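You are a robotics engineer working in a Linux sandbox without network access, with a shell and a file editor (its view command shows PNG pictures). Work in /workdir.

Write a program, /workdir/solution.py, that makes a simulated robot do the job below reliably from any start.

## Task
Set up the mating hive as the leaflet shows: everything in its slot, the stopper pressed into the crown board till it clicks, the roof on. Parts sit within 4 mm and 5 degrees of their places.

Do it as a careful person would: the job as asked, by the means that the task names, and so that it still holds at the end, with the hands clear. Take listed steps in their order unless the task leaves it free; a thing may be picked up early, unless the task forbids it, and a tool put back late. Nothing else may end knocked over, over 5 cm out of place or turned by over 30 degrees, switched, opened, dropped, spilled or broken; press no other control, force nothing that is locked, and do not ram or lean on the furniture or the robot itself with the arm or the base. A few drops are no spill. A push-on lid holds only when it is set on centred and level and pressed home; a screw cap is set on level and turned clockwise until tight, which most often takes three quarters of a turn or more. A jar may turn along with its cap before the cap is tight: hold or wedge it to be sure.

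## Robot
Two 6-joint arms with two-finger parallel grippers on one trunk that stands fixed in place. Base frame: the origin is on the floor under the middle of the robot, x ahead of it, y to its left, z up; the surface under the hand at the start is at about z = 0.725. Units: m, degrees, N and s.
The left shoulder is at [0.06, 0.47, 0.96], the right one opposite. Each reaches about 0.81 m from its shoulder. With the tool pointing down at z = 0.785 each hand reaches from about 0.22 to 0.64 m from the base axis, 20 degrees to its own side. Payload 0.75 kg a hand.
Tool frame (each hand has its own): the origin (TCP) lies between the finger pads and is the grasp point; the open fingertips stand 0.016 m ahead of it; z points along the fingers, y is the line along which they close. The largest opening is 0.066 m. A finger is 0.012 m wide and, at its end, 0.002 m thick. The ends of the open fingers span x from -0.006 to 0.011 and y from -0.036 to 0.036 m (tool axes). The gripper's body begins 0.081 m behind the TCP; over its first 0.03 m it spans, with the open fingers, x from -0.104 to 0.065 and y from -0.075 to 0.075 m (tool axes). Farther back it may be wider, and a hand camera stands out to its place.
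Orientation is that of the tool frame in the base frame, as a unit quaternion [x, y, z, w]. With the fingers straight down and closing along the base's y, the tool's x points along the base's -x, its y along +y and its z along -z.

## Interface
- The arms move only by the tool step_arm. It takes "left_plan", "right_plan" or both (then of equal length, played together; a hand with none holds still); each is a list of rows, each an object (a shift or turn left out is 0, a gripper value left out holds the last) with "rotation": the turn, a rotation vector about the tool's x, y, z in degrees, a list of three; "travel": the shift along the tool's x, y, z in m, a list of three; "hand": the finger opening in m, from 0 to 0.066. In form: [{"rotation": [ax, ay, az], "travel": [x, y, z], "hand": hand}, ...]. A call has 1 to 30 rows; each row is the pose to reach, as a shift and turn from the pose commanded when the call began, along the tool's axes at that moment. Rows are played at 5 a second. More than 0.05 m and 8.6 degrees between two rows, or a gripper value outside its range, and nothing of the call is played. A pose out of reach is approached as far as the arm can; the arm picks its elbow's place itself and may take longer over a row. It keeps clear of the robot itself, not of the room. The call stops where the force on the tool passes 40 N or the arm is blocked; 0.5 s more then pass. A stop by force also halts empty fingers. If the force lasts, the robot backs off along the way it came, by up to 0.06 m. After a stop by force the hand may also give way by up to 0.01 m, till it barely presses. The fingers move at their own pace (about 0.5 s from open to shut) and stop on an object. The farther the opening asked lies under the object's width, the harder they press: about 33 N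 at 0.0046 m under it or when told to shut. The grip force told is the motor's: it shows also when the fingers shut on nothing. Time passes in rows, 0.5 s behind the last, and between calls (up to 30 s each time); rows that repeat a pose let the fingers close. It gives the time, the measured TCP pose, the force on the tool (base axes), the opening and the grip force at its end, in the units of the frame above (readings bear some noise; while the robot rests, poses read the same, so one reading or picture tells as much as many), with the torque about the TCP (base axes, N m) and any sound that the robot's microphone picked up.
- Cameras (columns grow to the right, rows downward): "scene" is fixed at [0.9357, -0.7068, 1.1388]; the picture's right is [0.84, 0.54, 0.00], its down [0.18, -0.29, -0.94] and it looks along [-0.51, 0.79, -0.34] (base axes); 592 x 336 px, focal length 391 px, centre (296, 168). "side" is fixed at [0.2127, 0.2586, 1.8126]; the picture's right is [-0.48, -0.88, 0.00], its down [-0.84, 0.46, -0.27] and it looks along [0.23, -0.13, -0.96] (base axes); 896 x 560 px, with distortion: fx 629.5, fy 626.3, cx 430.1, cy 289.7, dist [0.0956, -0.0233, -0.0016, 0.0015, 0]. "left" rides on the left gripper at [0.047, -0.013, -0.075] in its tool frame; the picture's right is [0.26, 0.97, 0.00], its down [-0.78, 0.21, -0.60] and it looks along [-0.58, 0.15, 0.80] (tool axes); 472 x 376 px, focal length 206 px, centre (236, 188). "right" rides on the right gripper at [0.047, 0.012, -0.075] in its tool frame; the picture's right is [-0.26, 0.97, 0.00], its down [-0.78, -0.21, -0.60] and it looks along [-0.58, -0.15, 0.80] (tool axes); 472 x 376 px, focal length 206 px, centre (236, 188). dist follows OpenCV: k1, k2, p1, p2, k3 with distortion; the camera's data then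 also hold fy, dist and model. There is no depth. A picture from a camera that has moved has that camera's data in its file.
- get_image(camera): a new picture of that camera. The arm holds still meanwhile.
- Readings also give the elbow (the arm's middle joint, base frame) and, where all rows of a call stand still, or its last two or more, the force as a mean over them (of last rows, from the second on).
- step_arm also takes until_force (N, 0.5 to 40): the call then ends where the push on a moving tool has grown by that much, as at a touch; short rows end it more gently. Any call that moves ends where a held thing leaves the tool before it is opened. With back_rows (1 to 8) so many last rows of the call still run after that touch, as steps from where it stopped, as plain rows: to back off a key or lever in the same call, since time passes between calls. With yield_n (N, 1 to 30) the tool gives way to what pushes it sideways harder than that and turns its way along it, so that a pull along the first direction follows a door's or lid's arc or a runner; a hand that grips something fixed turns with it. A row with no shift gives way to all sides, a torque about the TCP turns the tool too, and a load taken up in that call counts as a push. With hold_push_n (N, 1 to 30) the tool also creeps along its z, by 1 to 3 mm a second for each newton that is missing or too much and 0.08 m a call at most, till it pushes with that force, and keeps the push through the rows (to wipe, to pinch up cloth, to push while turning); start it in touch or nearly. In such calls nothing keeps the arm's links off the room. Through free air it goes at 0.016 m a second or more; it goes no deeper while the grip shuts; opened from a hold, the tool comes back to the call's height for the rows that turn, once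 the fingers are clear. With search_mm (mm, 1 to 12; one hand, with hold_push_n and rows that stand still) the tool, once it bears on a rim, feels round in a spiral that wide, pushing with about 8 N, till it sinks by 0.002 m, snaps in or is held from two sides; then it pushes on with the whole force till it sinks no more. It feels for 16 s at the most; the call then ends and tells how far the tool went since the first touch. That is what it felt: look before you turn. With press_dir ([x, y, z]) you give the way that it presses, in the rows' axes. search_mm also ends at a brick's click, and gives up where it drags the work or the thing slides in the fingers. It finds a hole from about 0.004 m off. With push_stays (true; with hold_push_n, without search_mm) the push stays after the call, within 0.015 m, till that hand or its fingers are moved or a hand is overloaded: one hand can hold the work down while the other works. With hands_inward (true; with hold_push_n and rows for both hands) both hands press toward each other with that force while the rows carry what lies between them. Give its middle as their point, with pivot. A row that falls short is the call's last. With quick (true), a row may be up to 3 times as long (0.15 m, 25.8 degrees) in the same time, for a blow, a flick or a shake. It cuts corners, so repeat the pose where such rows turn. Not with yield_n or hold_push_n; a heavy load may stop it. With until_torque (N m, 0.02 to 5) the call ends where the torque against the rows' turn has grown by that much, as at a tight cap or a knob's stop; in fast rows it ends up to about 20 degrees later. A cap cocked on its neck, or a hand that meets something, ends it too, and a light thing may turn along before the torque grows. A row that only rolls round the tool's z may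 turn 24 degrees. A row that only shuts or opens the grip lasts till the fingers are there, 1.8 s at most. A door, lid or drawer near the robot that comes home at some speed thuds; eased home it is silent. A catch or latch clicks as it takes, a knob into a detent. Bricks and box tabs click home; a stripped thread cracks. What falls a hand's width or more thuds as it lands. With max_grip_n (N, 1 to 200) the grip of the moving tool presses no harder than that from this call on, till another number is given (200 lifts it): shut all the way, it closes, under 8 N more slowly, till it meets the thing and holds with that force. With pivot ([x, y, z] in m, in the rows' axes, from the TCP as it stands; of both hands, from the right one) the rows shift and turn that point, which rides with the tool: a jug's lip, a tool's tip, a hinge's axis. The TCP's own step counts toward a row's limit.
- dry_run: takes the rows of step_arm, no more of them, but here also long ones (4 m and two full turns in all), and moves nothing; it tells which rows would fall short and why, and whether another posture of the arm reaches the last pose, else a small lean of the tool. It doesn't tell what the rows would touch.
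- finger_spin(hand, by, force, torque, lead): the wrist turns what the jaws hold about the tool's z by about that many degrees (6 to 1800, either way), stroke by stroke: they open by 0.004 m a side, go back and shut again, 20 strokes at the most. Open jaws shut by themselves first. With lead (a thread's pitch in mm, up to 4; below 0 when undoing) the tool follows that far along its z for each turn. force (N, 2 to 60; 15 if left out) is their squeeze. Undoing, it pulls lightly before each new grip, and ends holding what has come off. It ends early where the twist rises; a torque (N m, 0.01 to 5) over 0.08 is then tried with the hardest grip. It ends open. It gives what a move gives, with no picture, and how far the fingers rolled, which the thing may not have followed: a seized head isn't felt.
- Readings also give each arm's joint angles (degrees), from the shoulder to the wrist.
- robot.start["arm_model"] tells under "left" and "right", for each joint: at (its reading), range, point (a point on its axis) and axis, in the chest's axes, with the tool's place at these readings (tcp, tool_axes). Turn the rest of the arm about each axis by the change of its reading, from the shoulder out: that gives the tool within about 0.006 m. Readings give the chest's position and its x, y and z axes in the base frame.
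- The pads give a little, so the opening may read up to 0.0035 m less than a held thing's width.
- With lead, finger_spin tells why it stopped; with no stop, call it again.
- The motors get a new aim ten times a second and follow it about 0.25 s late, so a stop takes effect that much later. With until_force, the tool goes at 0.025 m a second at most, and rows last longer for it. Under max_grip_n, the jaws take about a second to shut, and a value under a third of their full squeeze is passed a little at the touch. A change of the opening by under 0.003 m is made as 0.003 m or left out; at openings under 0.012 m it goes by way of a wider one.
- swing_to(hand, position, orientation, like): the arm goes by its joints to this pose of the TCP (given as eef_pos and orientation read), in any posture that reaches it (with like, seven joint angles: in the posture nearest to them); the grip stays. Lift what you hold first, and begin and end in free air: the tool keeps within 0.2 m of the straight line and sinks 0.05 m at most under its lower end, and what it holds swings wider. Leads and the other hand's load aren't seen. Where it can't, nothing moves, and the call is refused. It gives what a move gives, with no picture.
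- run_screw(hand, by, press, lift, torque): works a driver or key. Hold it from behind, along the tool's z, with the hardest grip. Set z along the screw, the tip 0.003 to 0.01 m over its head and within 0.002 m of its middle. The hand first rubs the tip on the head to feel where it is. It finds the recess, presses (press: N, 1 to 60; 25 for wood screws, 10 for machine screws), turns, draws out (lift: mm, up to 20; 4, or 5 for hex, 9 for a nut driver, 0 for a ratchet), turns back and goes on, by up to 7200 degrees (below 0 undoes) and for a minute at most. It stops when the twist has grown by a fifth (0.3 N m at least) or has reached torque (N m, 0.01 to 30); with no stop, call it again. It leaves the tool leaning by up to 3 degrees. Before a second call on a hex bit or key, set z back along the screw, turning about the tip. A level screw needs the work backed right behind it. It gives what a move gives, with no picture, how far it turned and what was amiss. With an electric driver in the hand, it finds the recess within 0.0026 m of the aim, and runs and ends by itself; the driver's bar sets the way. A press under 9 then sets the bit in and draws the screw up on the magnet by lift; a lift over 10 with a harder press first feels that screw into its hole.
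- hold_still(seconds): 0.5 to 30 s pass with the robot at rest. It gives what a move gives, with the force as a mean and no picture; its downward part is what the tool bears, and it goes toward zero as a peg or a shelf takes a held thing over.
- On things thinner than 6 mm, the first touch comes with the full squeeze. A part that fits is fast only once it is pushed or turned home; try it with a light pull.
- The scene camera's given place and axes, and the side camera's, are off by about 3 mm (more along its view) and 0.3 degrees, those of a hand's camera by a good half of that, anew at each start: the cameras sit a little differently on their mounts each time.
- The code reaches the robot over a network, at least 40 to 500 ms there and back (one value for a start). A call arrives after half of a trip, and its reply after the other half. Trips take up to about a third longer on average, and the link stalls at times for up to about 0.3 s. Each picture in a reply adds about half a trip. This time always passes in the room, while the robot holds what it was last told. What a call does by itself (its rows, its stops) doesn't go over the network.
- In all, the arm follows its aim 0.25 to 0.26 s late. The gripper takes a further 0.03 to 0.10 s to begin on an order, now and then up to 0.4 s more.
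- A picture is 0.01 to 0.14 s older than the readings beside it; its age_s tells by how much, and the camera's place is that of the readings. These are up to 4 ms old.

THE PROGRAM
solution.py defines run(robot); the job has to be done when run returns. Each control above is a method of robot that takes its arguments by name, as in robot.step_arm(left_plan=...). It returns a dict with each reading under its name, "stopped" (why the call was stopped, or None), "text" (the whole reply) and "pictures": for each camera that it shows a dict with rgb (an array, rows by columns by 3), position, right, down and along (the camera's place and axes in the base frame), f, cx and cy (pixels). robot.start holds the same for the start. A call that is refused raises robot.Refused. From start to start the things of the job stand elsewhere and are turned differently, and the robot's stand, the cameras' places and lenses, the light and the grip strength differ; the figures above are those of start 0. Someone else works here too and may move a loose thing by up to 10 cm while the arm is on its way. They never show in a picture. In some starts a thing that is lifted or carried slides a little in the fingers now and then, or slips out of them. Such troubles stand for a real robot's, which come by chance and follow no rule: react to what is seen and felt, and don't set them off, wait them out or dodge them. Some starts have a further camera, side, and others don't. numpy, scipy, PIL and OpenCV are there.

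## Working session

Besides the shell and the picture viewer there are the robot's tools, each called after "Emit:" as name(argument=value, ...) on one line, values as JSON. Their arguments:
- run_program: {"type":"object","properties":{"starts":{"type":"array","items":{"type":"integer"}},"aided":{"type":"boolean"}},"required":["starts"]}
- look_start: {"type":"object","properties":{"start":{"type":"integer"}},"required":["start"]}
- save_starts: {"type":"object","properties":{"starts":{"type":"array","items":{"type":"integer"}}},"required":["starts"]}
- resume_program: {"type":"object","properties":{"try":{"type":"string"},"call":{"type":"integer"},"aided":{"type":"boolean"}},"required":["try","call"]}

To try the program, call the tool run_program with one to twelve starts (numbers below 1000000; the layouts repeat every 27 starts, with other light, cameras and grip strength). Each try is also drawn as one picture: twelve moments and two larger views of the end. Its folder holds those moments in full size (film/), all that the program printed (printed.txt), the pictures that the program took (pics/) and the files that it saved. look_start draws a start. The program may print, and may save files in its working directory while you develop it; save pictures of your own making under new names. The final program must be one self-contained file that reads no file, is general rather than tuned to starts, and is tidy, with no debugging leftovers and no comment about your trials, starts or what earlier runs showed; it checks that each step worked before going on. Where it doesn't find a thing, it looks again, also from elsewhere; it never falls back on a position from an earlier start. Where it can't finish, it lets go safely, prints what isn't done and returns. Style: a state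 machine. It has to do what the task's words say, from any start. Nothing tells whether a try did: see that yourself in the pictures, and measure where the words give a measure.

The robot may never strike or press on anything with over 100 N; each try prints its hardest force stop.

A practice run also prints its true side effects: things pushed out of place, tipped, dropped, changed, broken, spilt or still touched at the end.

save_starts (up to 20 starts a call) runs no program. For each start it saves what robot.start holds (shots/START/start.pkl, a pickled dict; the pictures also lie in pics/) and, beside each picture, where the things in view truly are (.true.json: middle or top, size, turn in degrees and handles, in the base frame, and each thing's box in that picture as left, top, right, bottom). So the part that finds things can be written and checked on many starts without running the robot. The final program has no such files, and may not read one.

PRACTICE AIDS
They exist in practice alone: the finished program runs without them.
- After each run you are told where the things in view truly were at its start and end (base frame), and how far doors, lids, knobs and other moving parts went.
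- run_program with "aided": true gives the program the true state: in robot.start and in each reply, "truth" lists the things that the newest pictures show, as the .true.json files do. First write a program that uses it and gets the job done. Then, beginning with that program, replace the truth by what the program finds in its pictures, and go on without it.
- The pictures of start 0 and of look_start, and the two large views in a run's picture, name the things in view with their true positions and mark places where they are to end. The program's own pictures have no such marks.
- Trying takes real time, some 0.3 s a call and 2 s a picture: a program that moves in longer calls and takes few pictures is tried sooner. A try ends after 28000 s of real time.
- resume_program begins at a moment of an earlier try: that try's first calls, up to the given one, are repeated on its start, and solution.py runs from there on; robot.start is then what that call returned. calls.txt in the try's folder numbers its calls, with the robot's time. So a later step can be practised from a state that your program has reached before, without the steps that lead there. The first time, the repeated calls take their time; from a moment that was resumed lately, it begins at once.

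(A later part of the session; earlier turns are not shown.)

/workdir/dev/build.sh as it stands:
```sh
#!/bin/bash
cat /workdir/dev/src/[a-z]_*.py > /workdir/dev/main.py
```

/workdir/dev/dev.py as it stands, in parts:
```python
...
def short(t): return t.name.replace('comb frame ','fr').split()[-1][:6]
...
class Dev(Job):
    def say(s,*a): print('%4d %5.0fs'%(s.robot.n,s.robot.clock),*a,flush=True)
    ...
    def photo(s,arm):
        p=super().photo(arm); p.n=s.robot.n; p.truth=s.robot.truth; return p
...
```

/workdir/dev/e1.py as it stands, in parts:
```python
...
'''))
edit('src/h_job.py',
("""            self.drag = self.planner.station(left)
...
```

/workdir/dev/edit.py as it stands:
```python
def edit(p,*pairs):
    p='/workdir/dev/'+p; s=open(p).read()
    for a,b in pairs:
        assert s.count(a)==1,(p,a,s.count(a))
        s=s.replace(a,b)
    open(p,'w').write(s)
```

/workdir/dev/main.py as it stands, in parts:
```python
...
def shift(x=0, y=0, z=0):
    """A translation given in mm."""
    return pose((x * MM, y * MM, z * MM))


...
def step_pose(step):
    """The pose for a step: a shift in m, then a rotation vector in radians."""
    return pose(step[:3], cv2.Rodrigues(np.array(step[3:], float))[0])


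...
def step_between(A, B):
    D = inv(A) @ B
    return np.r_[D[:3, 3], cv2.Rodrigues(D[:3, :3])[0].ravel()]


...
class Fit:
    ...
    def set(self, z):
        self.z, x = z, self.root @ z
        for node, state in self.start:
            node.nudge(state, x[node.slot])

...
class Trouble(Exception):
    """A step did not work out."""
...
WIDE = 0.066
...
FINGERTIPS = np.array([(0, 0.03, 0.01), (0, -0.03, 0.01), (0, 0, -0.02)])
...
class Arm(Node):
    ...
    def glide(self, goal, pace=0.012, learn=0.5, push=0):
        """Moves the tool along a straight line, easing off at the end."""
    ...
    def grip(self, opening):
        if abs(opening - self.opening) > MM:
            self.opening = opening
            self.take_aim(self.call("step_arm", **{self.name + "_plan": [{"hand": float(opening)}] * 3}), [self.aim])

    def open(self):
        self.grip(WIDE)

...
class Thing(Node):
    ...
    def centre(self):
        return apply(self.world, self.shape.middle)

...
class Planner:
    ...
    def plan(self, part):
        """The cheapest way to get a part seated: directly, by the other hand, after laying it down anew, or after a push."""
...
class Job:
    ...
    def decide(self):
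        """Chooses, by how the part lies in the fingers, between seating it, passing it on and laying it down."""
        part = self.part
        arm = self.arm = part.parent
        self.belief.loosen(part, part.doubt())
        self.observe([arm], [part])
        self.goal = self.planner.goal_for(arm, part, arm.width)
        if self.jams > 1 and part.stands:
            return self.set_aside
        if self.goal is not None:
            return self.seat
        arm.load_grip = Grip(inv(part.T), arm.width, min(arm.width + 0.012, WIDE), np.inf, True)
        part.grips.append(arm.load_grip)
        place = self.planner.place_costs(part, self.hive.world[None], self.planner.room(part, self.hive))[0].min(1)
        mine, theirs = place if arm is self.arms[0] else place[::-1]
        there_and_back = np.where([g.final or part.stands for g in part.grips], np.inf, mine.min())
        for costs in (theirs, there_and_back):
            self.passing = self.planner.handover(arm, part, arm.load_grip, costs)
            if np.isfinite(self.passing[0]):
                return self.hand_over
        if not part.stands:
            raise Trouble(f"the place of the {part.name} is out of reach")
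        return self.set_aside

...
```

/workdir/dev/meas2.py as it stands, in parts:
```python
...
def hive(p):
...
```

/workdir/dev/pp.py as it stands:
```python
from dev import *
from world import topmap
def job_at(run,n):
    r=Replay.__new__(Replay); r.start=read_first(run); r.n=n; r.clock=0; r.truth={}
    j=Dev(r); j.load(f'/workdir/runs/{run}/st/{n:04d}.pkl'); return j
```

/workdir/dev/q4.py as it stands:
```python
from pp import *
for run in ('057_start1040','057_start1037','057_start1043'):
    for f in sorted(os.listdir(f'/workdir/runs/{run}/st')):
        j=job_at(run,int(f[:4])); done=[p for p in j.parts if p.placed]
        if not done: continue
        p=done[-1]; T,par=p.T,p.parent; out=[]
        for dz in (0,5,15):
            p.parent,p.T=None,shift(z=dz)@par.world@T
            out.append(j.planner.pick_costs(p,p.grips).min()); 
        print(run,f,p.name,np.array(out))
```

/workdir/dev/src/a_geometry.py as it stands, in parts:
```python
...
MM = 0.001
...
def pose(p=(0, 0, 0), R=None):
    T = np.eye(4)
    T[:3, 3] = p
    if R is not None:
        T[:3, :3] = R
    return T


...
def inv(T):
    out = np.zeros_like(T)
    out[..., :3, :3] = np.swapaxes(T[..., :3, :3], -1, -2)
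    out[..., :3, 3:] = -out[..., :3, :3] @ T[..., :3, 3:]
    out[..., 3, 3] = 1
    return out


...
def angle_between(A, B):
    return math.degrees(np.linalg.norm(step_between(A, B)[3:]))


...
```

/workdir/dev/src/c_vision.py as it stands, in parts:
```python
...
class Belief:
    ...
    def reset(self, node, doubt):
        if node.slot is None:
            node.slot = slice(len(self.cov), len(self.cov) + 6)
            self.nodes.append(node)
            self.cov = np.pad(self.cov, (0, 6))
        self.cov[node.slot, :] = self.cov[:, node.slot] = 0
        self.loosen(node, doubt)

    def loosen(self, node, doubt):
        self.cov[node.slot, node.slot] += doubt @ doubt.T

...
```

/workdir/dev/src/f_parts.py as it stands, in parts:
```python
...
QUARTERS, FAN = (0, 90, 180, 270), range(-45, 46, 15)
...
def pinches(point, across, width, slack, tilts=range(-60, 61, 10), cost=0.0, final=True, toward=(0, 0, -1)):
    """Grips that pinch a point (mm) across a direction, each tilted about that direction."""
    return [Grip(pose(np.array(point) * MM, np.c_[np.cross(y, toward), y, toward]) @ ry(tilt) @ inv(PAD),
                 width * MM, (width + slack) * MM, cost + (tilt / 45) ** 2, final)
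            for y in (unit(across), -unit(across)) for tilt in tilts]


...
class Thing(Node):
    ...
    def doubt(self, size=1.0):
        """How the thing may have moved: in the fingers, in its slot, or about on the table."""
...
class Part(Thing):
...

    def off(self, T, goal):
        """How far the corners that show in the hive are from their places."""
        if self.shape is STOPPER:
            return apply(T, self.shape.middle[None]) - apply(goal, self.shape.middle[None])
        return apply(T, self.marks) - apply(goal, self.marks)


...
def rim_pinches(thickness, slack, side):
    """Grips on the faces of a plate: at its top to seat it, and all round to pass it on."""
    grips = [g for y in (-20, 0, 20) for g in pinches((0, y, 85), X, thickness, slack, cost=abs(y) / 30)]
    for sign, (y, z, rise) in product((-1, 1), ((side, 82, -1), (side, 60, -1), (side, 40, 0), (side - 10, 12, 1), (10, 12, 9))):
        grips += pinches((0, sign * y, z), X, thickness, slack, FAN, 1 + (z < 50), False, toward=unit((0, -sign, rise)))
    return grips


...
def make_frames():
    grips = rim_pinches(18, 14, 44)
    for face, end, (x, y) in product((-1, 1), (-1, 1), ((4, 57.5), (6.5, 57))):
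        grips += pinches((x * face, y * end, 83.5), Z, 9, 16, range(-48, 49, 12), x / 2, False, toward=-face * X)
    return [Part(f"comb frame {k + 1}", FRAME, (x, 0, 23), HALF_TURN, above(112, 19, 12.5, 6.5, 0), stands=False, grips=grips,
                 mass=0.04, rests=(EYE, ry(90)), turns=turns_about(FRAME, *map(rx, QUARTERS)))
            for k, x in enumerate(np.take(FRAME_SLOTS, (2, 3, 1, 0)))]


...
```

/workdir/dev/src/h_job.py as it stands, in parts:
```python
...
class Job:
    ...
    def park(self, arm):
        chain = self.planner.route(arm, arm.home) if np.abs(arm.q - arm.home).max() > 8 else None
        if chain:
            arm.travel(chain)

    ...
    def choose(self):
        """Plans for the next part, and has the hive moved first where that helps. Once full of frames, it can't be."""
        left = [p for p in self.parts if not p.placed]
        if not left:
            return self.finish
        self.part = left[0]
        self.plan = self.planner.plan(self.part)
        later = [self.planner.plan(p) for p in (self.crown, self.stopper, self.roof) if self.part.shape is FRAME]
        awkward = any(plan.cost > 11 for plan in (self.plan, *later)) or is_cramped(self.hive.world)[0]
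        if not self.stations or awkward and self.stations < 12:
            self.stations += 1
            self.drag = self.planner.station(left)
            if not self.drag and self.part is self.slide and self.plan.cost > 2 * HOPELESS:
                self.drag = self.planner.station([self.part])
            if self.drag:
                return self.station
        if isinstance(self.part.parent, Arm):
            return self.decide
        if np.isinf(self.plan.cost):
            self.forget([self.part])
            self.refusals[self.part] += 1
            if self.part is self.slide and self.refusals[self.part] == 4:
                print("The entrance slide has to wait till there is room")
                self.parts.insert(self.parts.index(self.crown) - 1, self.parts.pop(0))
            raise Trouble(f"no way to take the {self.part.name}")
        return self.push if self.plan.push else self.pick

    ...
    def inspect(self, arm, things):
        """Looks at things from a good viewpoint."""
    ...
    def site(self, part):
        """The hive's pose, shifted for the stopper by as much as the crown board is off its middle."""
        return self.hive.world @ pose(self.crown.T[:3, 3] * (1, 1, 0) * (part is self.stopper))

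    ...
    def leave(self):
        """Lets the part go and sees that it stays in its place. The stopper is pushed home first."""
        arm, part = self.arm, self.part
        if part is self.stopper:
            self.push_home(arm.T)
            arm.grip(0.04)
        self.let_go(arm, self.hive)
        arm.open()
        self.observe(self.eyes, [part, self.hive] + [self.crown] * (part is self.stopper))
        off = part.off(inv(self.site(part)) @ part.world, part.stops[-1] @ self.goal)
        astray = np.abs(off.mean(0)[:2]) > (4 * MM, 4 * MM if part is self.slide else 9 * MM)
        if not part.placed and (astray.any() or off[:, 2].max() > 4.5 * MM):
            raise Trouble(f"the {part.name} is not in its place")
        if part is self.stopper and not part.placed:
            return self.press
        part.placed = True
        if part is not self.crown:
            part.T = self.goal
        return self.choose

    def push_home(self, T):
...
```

```bash
cd /workdir/dev; cat > e2.py <<'E'
from edit import edit
edit('src/f_parts.py',
("""    grips = rim_pinches(18, 14, 44)
""","""    grips = rim_pinches(18, 14, 44) + pinches((0, 0, 86), X, 18, 7, FAN, 4)
"""))
edit('src/h_job.py',
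("""        self.part = left[0]
        self.plan = self.planner.plan(self.part)
""","""        self.part = left[0]
        if self.part.parent is None and self.part is not self.stopper and self.is_seated(self.part):
            return self.confirm
        self.plan = self.planner.plan(self.part)
"""),
("""        off = part.off(inv(self.site(part)) @ part.world, part.stops[-1] @ self.goal)
        astray = np.abs(off.mean(0)[:2]) > (4 * MM, 4 * MM if part is self.slide else 9 * MM)
        if not part.placed and (astray.any() or off[:, 2].max() > 4.5 * MM):
            raise Trouble(f"the {part.name} is not in its place")
        if part is self.stopper and not part.placed:
            return self.press
        part.placed = True
        if part is not self.crown:
            part.T = self.goal
        return self.choose
""",'''        if not part.placed and not self.is_seated(part):
            raise Trouble(f"the {part.name} is not in its place")
        if part is self.stopper and not part.placed:
            return self.press
        self.tick_off(part)
        return self.choose

    def confirm(self):
        """Looks closely at a part that has slipped from the fingers into its place."""
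        print("The", self.part.name, "seems to have dropped into its place")
        for arm in self.arms:
            self.belief.loosen(self.part, self.part.doubt())
            self.inspect(arm, [self.part, self.hive])
            self.park(arm)
        if self.is_seated(self.part):
            self.tick_off(self.part)
        return self.choose

    def is_seated(self, part):
        at = inv(self.site(part)) @ part.world
        off = part.off(at, part.stops[-1] @ part.nearest_goal(at))
        centred = np.all(np.abs(off.mean(0)[:2]) < (4 * MM, 4 * MM if part is self.slide else 9 * MM))
        return centred and off[:, 2].max() < 4.5 * MM and np.abs(off).max() < 12 * MM

    def tick_off(self, part):
        """Takes a seated part as being just at its goal; but the stopper needs the crown board's own pose."""
        at = inv(self.hive.world) @ part.world
        part.parent, part.T, part.placed = self.hive, at if part is self.crown else part.nearest_goal(at), True
        self.belief.reset(part, part.doubt())
'''))
edit('src/f_parts.py',
('''    def off(self, T, goal):
''','''    def nearest_goal(self, T):
        return min(self.goals, key=lambda goal: angle_between(goal, T))

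    def off(self, T, goal):
'''))
E
sed -n '/^class Belief/,/^class /p' src/a_geometry.py src/c_vision.py | head -80
```

```text
class Belief:
    """The joint covariance of all nodes, six quantities each."""

    def __init__(self):
        self.nodes, self.cov = [], np.zeros((0, 0))

    def reset(self, node, doubt):
        if node.slot is None:
            node.slot = slice(len(self.cov), len(self.cov) + 6)
            self.nodes.append(node)
            self.cov = np.pad(self.cov, (0, 6))
        self.cov[node.slot, :] = self.cov[:, node.slot] = 0
        self.loosen(node, doubt)

    def loosen(self, node, doubt):
        self.cov[node.slot, node.slot] += doubt @ doubt.T

    def relative(self, node, other):
        size = len(self.cov)
        return node.sway(size) - adjoint(inv(node.world) @ other.world) @ other.sway(size)

    def save(self):
        return [(n, n.parent, n.state()) for n in self.nodes], self.cov.copy()

    def restore(self, saved):
        for node, parent, state in saved[0]:
            node.parent = parent
            node.nudge(state, np.zeros(6))
        self.cov = saved[1].copy()


# ------------------------------------------------------------------ fitting shapes to pictures

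def features(rgb):
    """Brightness and two colour ratios, on a logarithmic scale."""
    c = np.log(np.asarray(rgb, np.float32) + 12)
    r, g, b = c[..., 0], c[..., 1], c[..., 2]
    return np.stack([(r + g) * 0.3, (r - g) * 1.2, b - (r + g) / 2], -1)


def colour_fit(seen, expected):
    """1 where the hue and saturation seen agree with those expected, falling to 0."""
    c, e = seen[..., 1:], expected[..., 1:]
    strength = (e * e).sum(-1)
    scale = np.clip((c * e).sum(-1) / (strength + 1e-6), 0.55, 1.35)
    off = ((c - scale[..., None] * e) ** 2).sum(-1)
    return 1 / (1 + (off / (0.02 + 0.03 * strength)) ** 2)


def sample(image, uv):
    uv = uv.astype(np.float32)
    return cv2.remap(image, uv[..., 0], uv[..., 1], cv2.INTER_LINEAR, borderMode=cv2.BORDER_REPLICATE)


def cast(things, o, d):
    """Distance, material and normal of what each ray meets first."""
    far, material, normal = np.full(len(d), np.inf), np.zeros(len(d), int), np.tile([0.0, 0, 1], (len(d), 1))
    for thing in things:
        T = thing.world
        R = T[:3, :3]
        rays, distance, stuff, n = thing.shape.cast((o - T[:3, 3]) @ R, d @ R)
        nearer = distance < far[rays]
        rays = rays[nearer]
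        far[rays], material[rays], normal[rays] = distance[nearer], stuff[nearer], n[nearer] @ R.T
    return far, material, normal


class Picture:
```

```bash
cd /workdir/dev; python - <<'E'
s=open('e2.py').read()
s=s.replace('''        for arm in self.arms:
            self.belief.loosen(self.part, self.part.doubt())
            self.inspect(arm, [self.part, self.hive])
            self.park(arm)
        if self.is_seated(self.part):
            self.tick_off(self.part)
''','''        part = self.part
        part.parent, part.T = self.hive, inv(self.hive.world) @ part.world
        self.belief.reset(part, part.doubt(2))
        for arm in self.arms:
            self.inspect(arm, [part, self.hive])
            self.park(arm)
        if self.is_seated(part):
            self.tick_off(part)
''').replace('''        print("The", self.part.name, "seems to have dropped into its place")
        part = self.part
''','''        part = self.part
        print("The", part.name, "seems to have dropped into its place")
''').replace('''        at = inv(self.hive.world) @ part.world
        part.parent, part.T, part.placed = self.hive, at if part is self.crown else part.nearest_goal(at), True
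        self.belief.reset(part, part.doubt())
''','''        part.T, part.placed = part.T if part is self.crown else part.nearest_goal(part.T), True
''')
open('e2.py','w').write(s)
E
python e2.py; ./build.sh; python q4.py | grep "frame 4"; cat >> drop.py <<'E'
def slips(seed,names):
    """Lets each named part slip once while it is lowered into the hive."""
    rng=np.random.default_rng(seed+os.getpid()); B=dev.Dev
    class X(B):
        done=set(); count={}
        def lower(s,arm,T,points,*a):
            part=arm.load
            if part is None or part in s.done or short(part) not in names or points is FINGERTIPS: return super().lower(arm,T,points,*a)
            s.count.setdefault(part,int(rng.integers(len(part.stops)-1)))
            if s.count[part]>0: s.count[part]-=1; return super().lower(arm,T,points,*a)
            s.done.add(part); f=rng.uniform(0,.8); arm.glide(arm.T@step_pose(step_between(arm.T,T)*f),pace=.008); W=part.world
            arm.grip(min(arm.width+.008,WIDE)); arm.glide(arm.T@shift(z=-35)); arm.grip(0); part.T=inv(arm.T)@W; s.photo(arm)
            s.say('SLIPPED',part.name,'%.0f'%((inv(s.hive.world)@W-s.goal)[2,3]*1000),[(u['centre'],u['yaw'],u['tilt']) for u in s.robot.truth if part.name.startswith(u['name']) and all(np.linalg.norm(u['centre']-t.centre())>.017 for t in s.parts if t.shape is part.shape and t is not part)])
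            raise Trouble('dropped')
    dev.Dev=X
E
cat > /workdir/solution.py <<'E'
import sys; sys.path.insert(0,'/workdir/dev')
import dev, drop
drop.slips(1,['slide','exclud','feeder','fr1','fr2','fr3','fr4','board','stoppe','roof'])
def run(robot): dev.run(robot,None)
E
```

```text
057_start1040 0444.pkl comb frame 4 [ inf  inf 5.22]
057_start1037 0427.pkl comb frame 4 [ inf 6.25 2.25]
057_start1043 0427.pkl comb frame 4 [ inf  inf 4.69]
```

Emit:
run_program(starts=[1040,1043,1001,1004,1008,1012], aided=true)

```text
start 1040: the program ran to its end; ended at 2211 s after 1005 calls; force stops 0; side effects: none; picture: runs/060_start1040/film.png
truly, at the start (base frame, m): mating hive middle [0.471, -0.036, 0.784], turned -88.0 degrees; fondant feeder middle [0.311, -0.113, 0.773], turned 150.0 degrees; comb frame middle [0.559, -0.246, 0.781], turned -92.0 degrees; comb frame middle [0.558, -0.29, 0.781], turned -92.0 degrees; comb frame middle [0.557, -0.334, 0.781], turned -92.0 degrees; comb frame middle [0.556, -0.378, 0.781], turned -92.0 degrees; queen excluder middle [0.555, -0.418, 0.786], turned -92.0 degrees; entrance slide middle [0.302, -0.327, 0.746], turned -32.0 degrees; crown board middle [0.646, 0.278, 0.736], turned 60.0 degrees; hive roof middle [0.358, 0.273, 0.758], turned -84.0 degrees; stopper middle [0.401, -0.425, 0.736], turned 124.0 degrees; slide holder middle [0.29, -0.28, 0.741], turned 33.0 degrees; frame holder middle [0.557, -0.329, 0.738], turned -92.0 degrees
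truly, at the end (base frame, m): mating hive middle [0.442, -0.05, 0.784], turned -74.0 degrees; fondant feeder middle [0.475, -0.124, 0.785], turned -74.0 degrees; comb frame middle [0.449, -0.032, 0.793], turned -74.0 degrees; comb frame middle [0.458, -0.067, 0.793], turned -74.0 degrees; comb frame middle [0.311, -0.102, 0.778], turned 19.0 degrees; comb frame middle [0.556, -0.378, 0.781], turned -92.0 degrees; queen excluder middle [0.466, -0.091, 0.786], turned 106.0 degrees; entrance slide middle [0.367, -0.03, 0.765], turned -74.0 degrees; crown board middle [0.646, 0.278, 0.736], turned 60.0 degrees; hive roof middle [0.358, 0.273, 0.758], turned -84.0 degrees; stopper middle [0.401, -0.425, 0.736], turned 124.0 degrees; slide holder middle [0.289, -0.279, 0.741], turned 31.0 degrees; frame holder middle [0.557, -0.329, 0.738], turned -92.0 degrees
Trouble: dropped x6; Trouble: no way to take the queen excluder x6; Trouble: not where it was: frame holder x1; Trouble: no way to take the comb frame 2 x1; Trouble: the left arm was stopped (stopped in row 7 (left hand): the a x2; Trouble: the comb frame 3 is not between the fingers x1; Trouble: not where it was: comb frame 3 x2; Trouble: the comb frame 3 does not go in x3; Trouble: the comb frame 3 is not in its place x1; Not done: comb frame 3, comb frame 4, crown board, stopper, hive roof x1 | 1005  2211s END placed ['slide', 'exclud', 'feeder', 'fr1', 'fr2'] real 1801s

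start 1043: the program ran to its end; ended at 1000 s after 406 calls; force stops 1, the hardest at 42 N; side effects: mh grid is still touched; picture: runs/060_start1043/film.png
truly, at the start (base frame, m): mating hive middle [0.373, -0.035, 0.784], turned -170.0 degrees; fondant feeder middle [0.261, -0.201, 0.773], turned -96.0 degrees; comb frame middle [0.498, -0.195, 0.781], turned -102.0 degrees; comb frame middle [0.489, -0.238, 0.781], turned -102.0 degrees; comb frame middle [0.479, -0.281, 0.781], turned -102.0 degrees; comb frame middle [0.47, -0.324, 0.781], turned -102.0 degrees; queen excluder middle [0.462, -0.363, 0.786], turned -102.0 degrees; entrance slide middle [0.44, -0.433, 0.73], turned -130.0 degrees; crown board middle [0.465, 0.207, 0.736], turned -104.0 degrees; hive roof middle [0.276, 0.276, 0.758], turned -92.0 degrees; stopper middle [0.232, -0.38, 0.736], turned -12.0 degrees; frame holder middle [0.48, -0.277, 0.738], turned -102.0 degrees; slide holder middle [0.31, -0.3, 0.741], turned 0.0 degrees; syrup bottle middle [0.79, -0.53, 0.855], turned -78.0 degrees
truly, at the end (base frame, m): mating hive middle [0.562, 0.308, 0.784], turned 91.0 degrees; fondant feeder middle [0.261, -0.201, 0.773], turned -96.0 degrees; comb frame middle [0.498, -0.195, 0.781], turned -102.0 degrees; comb frame middle [0.489, -0.238, 0.781], turned -102.0 degrees; comb frame middle [0.479, -0.281, 0.781], turned -102.0 degrees; comb frame middle [0.47, -0.324, 0.781], turned -102.0 degrees; queen excluder middle [0.553, 0.379, 0.853], turned 62.0 degrees; entrance slide middle [0.63, 0.269, 0.765], turned 91.0 degrees; crown board middle [0.598, 0.54, 0.736], turned -89.0 degrees; hive roof middle [0.285, 0.375, 0.758], turned -70.0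 degrees; stopper middle [0.232, -0.38, 0.736], turned -12.0 degrees; slide holder middle [0.31, -0.3, 0.741], turned 0.0 degrees; frame holder middle [0.48, -0.277, 0.738], turned -102.0 degrees; leaflet middle [0.724, -0.014, 0.858], turned -89.0 degrees
Trouble: dropped x2; Trouble: not where it was: queen excluder x10; Not done: queen excluder, fondant feeder, comb frame 1, comb frame 2,  x1; Trouble: the left arm was stopped (stopped in row 26 (left hand): the  x1 |  406  1000s END placed ['slide'] real 855s

start 1001: the program ran to its end; ended at 2729 s after 1402 calls; force stops 5, the hardest at 43 N; side effects: none; picture: runs/060_start1001/film.png
truly, at the start (base frame, m): mating hive middle [0.464, 0.133, 0.784], turned -85.0 degrees; fondant feeder middle [0.312, 0.093, 0.773], turned 165.0 degrees; comb frame middle [0.472, -0.037, 0.781], turned -91.0 degrees; comb frame middle [0.472, -0.081, 0.781], turned -91.0 degrees; comb frame middle [0.471, -0.125, 0.781], turned -91.0 degrees; comb frame middle [0.47, -0.169, 0.781], turned -91.0 degrees; queen excluder middle [0.469, -0.208, 0.786], turned -91.0 degrees; entrance slide middle [0.295, -0.013, 0.73], turned -179.0 degrees; crown board middle [0.491, 0.477, 0.736], turned 93.0 degrees; hive roof middle [0.287, 0.417, 0.758], turned -80.0 degrees; stopper middle [0.313, -0.241, 0.736], turned -75.0 degrees; slide holder middle [0.31, -0.15, 0.741], turned 0.0 degrees; frame holder middle [0.471, -0.12, 0.738], turned -91.0 degrees
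truly, at the end (base frame, m): mating hive middle [0.352, 0.055, 0.784], turned 18.0 degrees; fondant feeder middle [0.425, 0.09, 0.785], turned 18.0 degrees; comb frame middle [0.334, 0.06, 0.793], turned 18.0 degrees; comb frame middle [0.367, 0.071, 0.793], turned 18.0 degrees; comb frame middle [0.317, 0.054, 0.79], turned 18.0 degrees; comb frame middle [0.267, 0.038, 0.793], turned 18.0 degrees; queen excluder middle [0.392, 0.081, 0.786], turned -162.0 degrees; entrance slide middle [0.334, -0.021, 0.765], turned 18.0 degrees; crown board middle [0.552, 0.459, 0.736], turned 37.0 degrees; hive roof middle [0.287, 0.417, 0.758], turned -80.0 degrees; stopper middle [0.313, -0.241, 0.736], turned -75.0 degrees; slide holder middle [0.31, -0.15, 0.741], turned 0.0 degrees
Trouble: dropped x8; Trouble: not where it was: fondant feeder, entrance slide x1; Trouble: the comb frame 3 is not in its place x1; Trouble: the left arm was stopped (stopped in row 1 (left hand): the f x1; Trouble: the left arm was stopped (stopped in row 5 (left hand): the f x2; Trouble: the left arm was stopped (stopped in row 6 (left hand): the f x1; Trouble: the left arm was stopped (stopped in row 4 (left hand): the f x1; Trouble: the crown board does not go in x2; Trouble: the fingers met something on their way to the crown board x1; Not done: crown board, stopper, hive roof x1 | 1402  2728s END placed ['slide', 'exclud', 'feeder', 'fr1', 'fr2', 'fr3', 'fr4'] real 2434s

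start 1004: the program ran to its end; ended at 3713 s after 1705 calls; force stops 3, the hardest at 45 N; side effects: none; picture: runs/060_start1004/film.png
truly, at the start (base frame, m): mating hive middle [0.501, 0.044, 0.784], turned -90.0 degrees; fondant feeder middle [0.431, -0.129, 0.773], turned -94.0 degrees; comb frame middle [0.579, -0.156, 0.781], turned -94.0 degrees; comb frame middle [0.575, -0.2, 0.781], turned -94.0 degrees; comb frame middle [0.572, -0.244, 0.781], turned -94.0 degrees; comb frame middle [0.569, -0.288, 0.781], turned -94.0 degrees; queen excluder middle [0.566, -0.328, 0.786], turned -94.0 degrees; entrance slide middle [0.617, -0.029, 0.73], turned -148.0 degrees; crown board middle [0.617, 0.419, 0.736], turned -80.0 degrees; hive roof middle [0.399, 0.332, 0.758], turned -95.0 degrees; stopper middle [0.455, -0.366, 0.736], turned -75.0 degrees; slide holder middle [0.41, -0.25, 0.741], turned 0.0 degrees; frame holder middle [0.573, -0.24, 0.738], turned -94.0 degrees
truly, at the end (base frame, m): mating hive middle [0.386, 0.042, 0.784], turned -72.0 degrees; fondant feeder middle [0.42, -0.03, 0.785], turned 108.0 degrees; comb frame middle [0.393, 0.059, 0.793], turned -72.0 degrees; comb frame middle [0.403, 0.026, 0.793], turned -72.0 degrees; comb frame middle [0.383, 0.08, 0.79], turned -70.0 degrees; comb frame middle [0.371, 0.126, 0.793], turned -72.0 degrees; queen excluder middle [0.41, 0.001, 0.786], turned -72.0 degrees; entrance slide middle [0.31, 0.058, 0.765], turned -72.0 degrees; crown board middle [0.414, 0.053, 0.864], turned 119.0 degrees; hive roof middle [0.399, 0.332, 0.758], turned -95.0 degrees; stopper middle [0.455, -0.366, 0.736], turned -75.0 degrees; slide holder middle [0.41, -0.25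, 0.741], turned 0.0 degrees; frame holder middle [0.573, -0.24, 0.738], turned -94.0 degrees
Trouble: dropped x8; Trouble: no way to take the comb frame 2 x1; Trouble: the comb frame 3 does not go in x3; Trouble: the right arm cannot reach there x1; Trouble: the comb frame 3 is not in its place x1; Trouble: not where it was: crown board x2; Trouble: the left arm was stopped (stopped in row 5 (left hand): the f x3; Trouble: the left arm was stopped (stopped in row 4 (left hand): the h x1; Traceback (most recent call last): x1 | 1705  3713s END placed ['slide', 'exclud', 'feeder', 'fr1', 'fr2', 'fr3', 'fr4'] real 3014s

start 1008: the program ran to its end; ended at 3701 s after 1225 calls; force stops 0; side effects: none; picture: runs/060_start1008/film.png
truly, at the start (base frame, m): mating hive middle [0.47, 0.098, 0.784], turned -89.0 degrees; fondant feeder middle [0.382, -0.081, 0.773], turned 68.0 degrees; comb frame middle [0.555, -0.129, 0.781], turned -87.0 degrees; comb frame middle [0.557, -0.173, 0.781], turned -87.0 degrees; comb frame middle [0.559, -0.216, 0.781], turned -87.0 degrees; comb frame middle [0.561, -0.26, 0.781], turned -87.0 degrees; queen excluder middle [0.562, -0.3, 0.786], turned -87.0 degrees; entrance slide middle [0.35, 0.061, 0.73], turned 42.0 degrees; crown board middle [0.561, 0.456, 0.736], turned 89.0 degrees; hive roof middle [0.354, 0.393, 0.758], turned -88.0 degrees; stopper middle [0.309, -0.317, 0.736], turned -58.0 degrees; slide holder middle [0.36, -0.2, 0.741], turned 0.0 degrees
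truly, at the end (base frame, m): mating hive middle [0.476, 0.073, 0.784], turned -72.0 degrees; fondant feeder middle [0.511, 0.001, 0.785], turned 109.0 degrees; comb frame middle [0.481, 0.09, 0.793], turned -72.0 degrees; comb frame middle [0.494, 0.057, 0.793], turned -72.0 degrees; comb frame middle [0.471, 0.124, 0.793], turned 109.0 degrees; comb frame middle [0.46, 0.157, 0.793], turned 108.0 degrees; queen excluder middle [0.502, 0.032, 0.786], turned 108.0 degrees; entrance slide middle [0.4, 0.09, 0.765], turned -72.0 degrees; crown board middle [0.486, 0.077, 0.848], turned -72.0 degrees; hive roof middle [0.354, 0.393, 0.758], turned -88.0 degrees; stopper middle [0.487, 0.078, 0.849], turned 73.0 degrees; slide holder middle [0.36, -0.2, 0.741], turned 0.0 degrees
Trouble: not where it was: entrance slide x1; Trouble: dropped x9; Trouble: no way to take the comb frame 3 x3; Trouble: no way to take the comb frame 4 x5; Trouble: not where it was: hive roof x1; Trouble: no way to take the stopper x2; Trouble: not where it was: stopper x3; Trouble: not found: stopper x1; Trouble: the stopper is not between the fingers x1; Traceback (most recent call last): x1 | 1225  3700s END placed ['slide', 'exclud', 'feeder', 'fr1', 'fr2', 'fr3', 'fr4', 'board'] real 3000s

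start 1012: the program ran to its end; ended at 1517 s after 773 calls; force stops 0; side effects: none; picture: runs/060_start1012/film.png
truly, at the start (base frame, m): mating hive middle [0.356, 0.075, 0.784], turned -93.0 degrees; fondant feeder middle [0.403, -0.394, 0.773], turned -62.0 degrees; comb frame middle [0.47, -0.102, 0.781], turned -90.0 degrees; comb frame middle [0.47, -0.146, 0.781], turned -90.0 degrees; comb frame middle [0.47, -0.19, 0.781], turned -90.0 degrees; comb frame middle [0.469, -0.234, 0.781], turned -90.0 degrees; queen excluder middle [0.469, -0.274, 0.786], turned -90.0 degrees; entrance slide middle [0.264, -0.214, 0.73], turned 179.0 degrees; crown board middle [0.511, 0.344, 0.736], turned 85.0 degrees; hive roof middle [0.308, 0.407, 0.758], turned 75.0 degrees; stopper middle [0.572, -0.131, 0.736], turned 23.0 degrees; slide holder middle [0.22, -0.167, 0.741], turned 0.0 degrees; frame holder middle [0.47, -0.185, 0.738], turned -90.0 degrees
truly, at the end (base frame, m): mating hive middle [0.351, -0.016, 0.784], turned 35.0 degrees; fondant feeder middle [0.403, -0.394, 0.773], turned -62.0 degrees; comb frame middle [0.47, -0.102, 0.781], turned -90.0 degrees; comb frame middle [0.47, -0.146, 0.781], turned -90.0 degrees; comb frame middle [0.47, -0.19, 0.781], turned -90.0 degrees; comb frame middle [0.469, -0.234, 0.781], turned -90.0 degrees; queen excluder middle [0.366, 0.182, 0.727], turned 117.0 degrees; entrance slide middle [0.356, -0.094, 0.765], turned 35.0 degrees; crown board middle [0.511, 0.344, 0.736], turned 85.0 degrees; hive roof middle [0.308, 0.407, 0.758], turned 75.0 degrees; stopper middle [0.572, -0.131, 0.736], turned 23.0 degrees; frame holder middle [0.47, -0.185, 0.738], turned -90.0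 degrees; slide holder middle [0.22, -0.167, 0.741], turned 0.0 degrees
Trouble: dropped x2; Trouble: not where it was: queen excluder x2; Trouble: the queen excluder does not go in x2; Trouble: the right arm cannot reach there x1; Not done: queen excluder, fondant feeder, comb frame 1, comb frame 2,  x1 |  773  1517s END placed ['slide'] real 1357s
```

```bash
cd /workdir/runs; for r in 1040 1043 1001 1004 1008 1012; do echo == $r; awk '/SLIPPED/{print; on=1; c=0; next} on&&/spot/&&c<2{print; c++} on&&/^Taking|seems|Trouble: no/{print "      ->",$0; on=0}' 060_start$r/log.txt | sed 's/array//g' | cut -c1-170; done
```

```text
== 1040
 106   264s SLIPPED entrance slide 17 [([0.389, -0.036, 0.765], -78.0, 3)]
 115   288s spot entrance slide 2 True 0.52/70 [ 0.39 -0.03  0.76] 3.2s slide[-1.  3. -1.] y-1 t4/3
      -> The entrance slide seems to have dropped into its place
 143   360s SLIPPED queen excluder 116 [([0.484, -0.105, 0.786], 102.0, 0)]
 148   371s spot queen excluder 2 False  [ 0.48 -0.1   0.9 ] 2.2s 
 150   378s spot queen excluder 3 True 0.50/149 [ 0.48 -0.1   0.78] 3.4s exclud[ -0.   5. -10.] y-0 t90/0
      -> Trouble: no way to take the queen excluder
 250   646s SLIPPED fondant feeder 76 [([0.493, -0.139, 0.785], -78.0, 0)]
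 255   656s spot leaflet 2 False  [ 0.76 -0.09  0.86] 0.5s 
 257   662s spot leaflet 3 False  [ 0.76 -0.09  0.86] 0.8s 
      -> The fondant feeder seems to have dropped into its place
 307   794s SLIPPED comb frame 1 83 [([0.473, -0.046, 0.793], -77.0, 0)]
 313   808s spot comb frame 1 2 True 0.50/214 [ 0.47 -0.04  0.79] 4.7s fr1[-3.  2. -1.] y+0 t3/0
      -> The comb frame 1 seems to have dropped into its place
 356   900s SLIPPED comb frame 2 12 [([0.48, -0.081, 0.793], -78.0, 0)]
 363   916s spot comb frame 2 2 True 0.58/233 [ 0.48 -0.07  0.79] 4.3s fr2[-3.  8. -0.] y-0 t176/0
      -> Trouble: no way to take the comb frame 2
 419  1046s SLIPPED comb frame 3 5 [([0.464, -0.011, 0.793], -78.0, 0)]
 426  1063s spot comb frame 3 2 False  [ 0.46 -0.01  0.8 ] 4.2s 
 430  1079s spot comb frame 3 3 False  [ 0.46 -0.01  0.8 ] 5.4s 
      -> Taking the comb frame 3
== 1043
 111   321s SLIPPED entrance slide 48 [([0.396, 0.078, 0.73], -173.0, 64)]
 118   340s spot entrance slide 2 False  [0.4  0.06 0.81] 6.7s 
 120   352s spot entrance slide 3 True 0.48/156 [0.39 0.08 0.73] 9.5s slide[-3.  1.  0.] y+0 t69/64
      -> Taking the entrance slide
 257   638s SLIPPED queen excluder 107 [([0.29, 0.016, 0.786], 91.0, 0)]
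 264   656s spot queen excluder 2 False  [0.29 0.02 0.89] 1.9s 
 266   662s spot queen excluder 3 False  [0.29 0.02 0.89] 2.6s 
      -> Taking the queen excluder
== 1001
  70   205s SLIPPED entrance slide 42 [([0.354, 0.16, 0.742], 14.0, 76)]
  77   221s spot entrance slide 2 True 0.46/109 [0.35 0.16 0.74] 5.7s slide[-1.  2. -1.] y+0 t77/76
      -> Trouble: not where it was: fondant feeder, entrance slide
 299   813s SLIPPED queen excluder 23 [([0.509, 0.155, 0.786], 131.0, 0)]
 304   822s spot queen excluder 2 True 0.66/169 [0.51 0.15 0.79] 2.2s exclud[0. 0. 0.] y+0 t0/0
      -> The queen excluder seems to have dropped into its place
 378   957s SLIPPED fondant feeder 71 [([0.531, 0.129, 0.785], -49.0, 0)]
 384   970s spot fondant feeder 2 True 0.71/192 [0.53 0.13 0.79] 5.9s feeder[0. 0. 0.] y+0 t0/0
      -> The fondant feeder seems to have dropped into its place
 463  1135s SLIPPED comb frame 1 14 [([0.334, 0.06, 0.793], 18.0, 0)]
 469  1148s spot comb frame 1 2 True 0.66/226 [0.33 0.06 0.79] 4.4s fr1[ 0. -2. -0.] y+0 t1/0
      -> The comb frame 1 seems to have dropped into its place
 501  1229s SLIPPED comb frame 2 53 [([0.367, 0.071, 0.793], 18.0, 0)]
 506  1242s spot comb frame 2 2 True 0.47/156 [0.37 0.06 0.79] 4.6s fr2[ 1. -7.  1.] y+1 t2/0
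      -> The comb frame 2 seems to have dropped into its place
 537  1318s SLIPPED comb frame 3 81 [([0.3, 0.05, 0.793], 18.0, 0)]
 542  1330s spot comb frame 3 2 True 0.47/162 [0.3  0.06 0.79] 4.8s fr3[ 4.  6. -2.] y+0 t89/0
      -> Taking the comb frame 3
 730  1664s SLIPPED comb frame 4 97 [([0.267, 0.038, 0.793], 18.0, 0)]
 735  1673s spot comb frame 4 2 True 0.66/188 [0.26 0.04 0.79] 4.8s fr4[-6. -3.  1.] y+0 t8/0
      -> The comb frame 4 seems to have dropped into its place
 765  1748s SLIPPED crown board 17 [([0.347, 0.066, 0.86], 18.0, 9)]
 770  1757s spot crown board 2 True 0.54/405 [0.35 0.07 0.86] 3.6s board[-1. -1.  0.] y+0 t9/9
      -> Taking the crown board
== 1004
 180   434s SLIPPED entrance slide 27 [([0.308, 0.06, 0.765], -72.0, 3)]
 189   455s spot entrance slide 2 True 0.70/80 [0.31 0.06 0.76] 4.0s slide[ 2. -0. -1.] y+0 t4/3
      -> The entrance slide seems to have dropped into its place
 220   531s SLIPPED queen excluder 118 [([0.409, 0.002, 0.786], -73.0, 0)]
 225   541s spot queen excluder 2 False  [0.41 0.   0.9 ] 2.0s 
 227   548s spot queen excluder 3 False  [0.41 0.   0.9 ] 3.0s 
      -> Taking the queen excluder
 337   763s SLIPPED fondant feeder 121 [([0.422, -0.042, 0.857], 108.0, 48)]
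 344   779s spot fondant feeder 2 True 0.73/251 [ 0.42 -0.04  0.86] 5.6s feeder[ 2.  1. -0.] y+0 t49/48
 348   792s spot slide holder 2 True 0.72/244 [ 0.41 -0.25  0.74] 0.7s holder[2. 1. 0.] y+0 t0/0
      -> Taking the fondant feeder
 434   933s SLIPPED comb frame 1 14 [([0.391, 0.06, 0.793], -72.0, 0)]
 439   942s spot comb frame 1 2 False  [0.39 0.06 0.81] 3.1s 
 442   954s spot comb frame 1 3 False  [0.39 0.06 0.81] 4.6s 
      -> The comb frame 1 seems to have dropped into its place
 496  1124s SLIPPED comb frame 2 110 [([0.402, 0.026, 0.793], -72.0, 0)]
 502  1139s spot comb frame 2 2 True 0.50/133 [0.4  0.02 0.8 ] 4.4s fr2[-7. -8.  2.] y-0 t173/0
      -> Trouble: no way to take the comb frame 2
 539  1246s SLIPPED comb frame 3 62 [([0.38, 0.093, 0.793], -72.0, 0)]
 545  1263s spot comb frame 3 2 False  [0.38 0.09 0.85] 2.8s 
 547  1272s spot comb frame 3 3 False  [0.38 0.09 0.85] 4.9s 
      -> Taking the comb frame 3
1273  2456s SLIPPED comb frame 4 108 [([0.371, 0.126, 0.793], -72.0, 0)]
1279  2469s spot comb frame 4 2 True 0.79/197 [0.37 0.13 0.79] 4.3s fr4[-0.  3. -0.] y+0 t3/0
      -> The comb frame 4 seems to have dropped into its place
1342  2604s SLIPPED crown board 14 [([0.406, 0.051, 0.863], 109.0, 7)]
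      -> Trouble: not where it was: crown board
== 1008
 110   268s SLIPPED entrance slide 30 [([0.4, 0.09, 0.765], -71.0, 3)]
 117   284s spot entrance slide 2 True 0.50/65 [0.4  0.09 0.77] 3.7s slide[ 0. -1.  0.] y-1 t6/3
      -> The entrance slide seems to have dropped into its place
 159   366s SLIPPED queen excluder 106 [([0.493, 0.031, 0.86], -71.0, 47)]
 168   396s spot leaflet 2 True 0.55/351 [0.73 0.03 0.86] 0.7s 
 177   426s spot queen excluder 2 True 0.56/239 [0.49 0.03 0.86] 3.1s exclud[ 1.  1. -0.] y-0 t48/48
      -> Taking the queen excluder
 298   629s SLIPPED fondant feeder 98 [([0.511, 0.001, 0.785], 109.0, 0)]
 303   637s spot fondant feeder 2 True 0.67/190 [0.51 0.   0.79] 6.2s feeder[-4.  1. -0.] y-1 t1/0
      -> The fondant feeder seems to have dropped into its place
 342   722s SLIPPED comb frame 1 17 [([0.481, 0.09, 0.793], -72.0, 0)]
 348   732s spot comb frame 1 2 False  [0.48 0.09 0.81] 4.0s 
 350   741s spot comb frame 1 3 True 0.48/380 [0.48 0.09 0.79] 4.7s fr1[-1. -4.  0.] y+0 t2/0
      -> The comb frame 1 seems to have dropped into its place
 393   821s SLIPPED comb frame 2 13 [([0.494, 0.057, 0.793], -72.0, 0)]
 399   834s spot comb frame 2 2 True 0.56/192 [0.49 0.05 0.79] 4.7s fr2[-1. -8. -1.] y+0 t7/0
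      -> The comb frame 2 seems to have dropped into its place
 460   973s SLIPPED comb frame 3 12 [([0.471, 0.124, 0.793], 109.0, 0)]
 466   987s spot comb frame 3 2 False  [0.47 0.12 0.8 ] 2.4s 
 470  1003s spot comb frame 3 3 False  [0.47 0.12 0.8 ] 3.7s 
      -> Trouble: no way to take the comb frame 3
 583  1334s SLIPPED comb frame 4 15 [([0.46, 0.157, 0.793], 108.0, 0)]
 589  1348s spot comb frame 4 2 True 0.54/211 [0.46 0.15 0.8 ] 4.4s fr4[  1. -11.   3.] y+0 t163/0
 595  1366s spot hive roof 1 True 0.61/151 [0.35 0.39 0.76] 0.4s roof[-2. -0. -0.] y-0 t0/0
      -> Trouble: no way to take the comb frame 4
 683  1599s SLIPPED crown board 30 [([0.486, 0.074, 0.854], -72.0, 0)]
 688  1607s spot crown board 2 False  [0.48 0.07 0.88] 3.5s 
 690  1614s spot crown board 3 True 0.43/479 [0.49 0.08 0.85] 3.9s board[ 0.  2. -3.] y+0 t0/0
      -> The crown board seems to have dropped into its place
 760  1752s SLIPPED stopper 23 [([0.487, 0.078, 0.849], 73.0, 47)]
 765  1760s spot stopper 2 False  [0.49 0.07 0.87] 8.0s 
 768  1778s spot stopper 3 False  [0.49 0.07 0.87] 11.0s 
      -> Trouble: no way to take the stopper
== 1012
  94   232s SLIPPED entrance slide 38 [([0.39, 0.098, 0.75], -169.0, 126)]
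 100   246s spot entrance slide 2 True 0.51/73 [0.39 0.1  0.75] 6.4s slide[-2.  3.  1.] y+1 t126/126
      -> Taking the entrance slide
 236   551s SLIPPED queen excluder 111 [([0.301, 0.052, 0.786], 80.0, 0)]
 241   560s spot queen excluder 2 False  [0.3  0.05 0.9 ] 2.1s 
 243   569s spot queen excluder 3 True 0.52/170 [0.3  0.06 0.78] 3.0s exclud[ -4.   3. -10.] y+1 t90/0
      -> Taking the queen excluder
```

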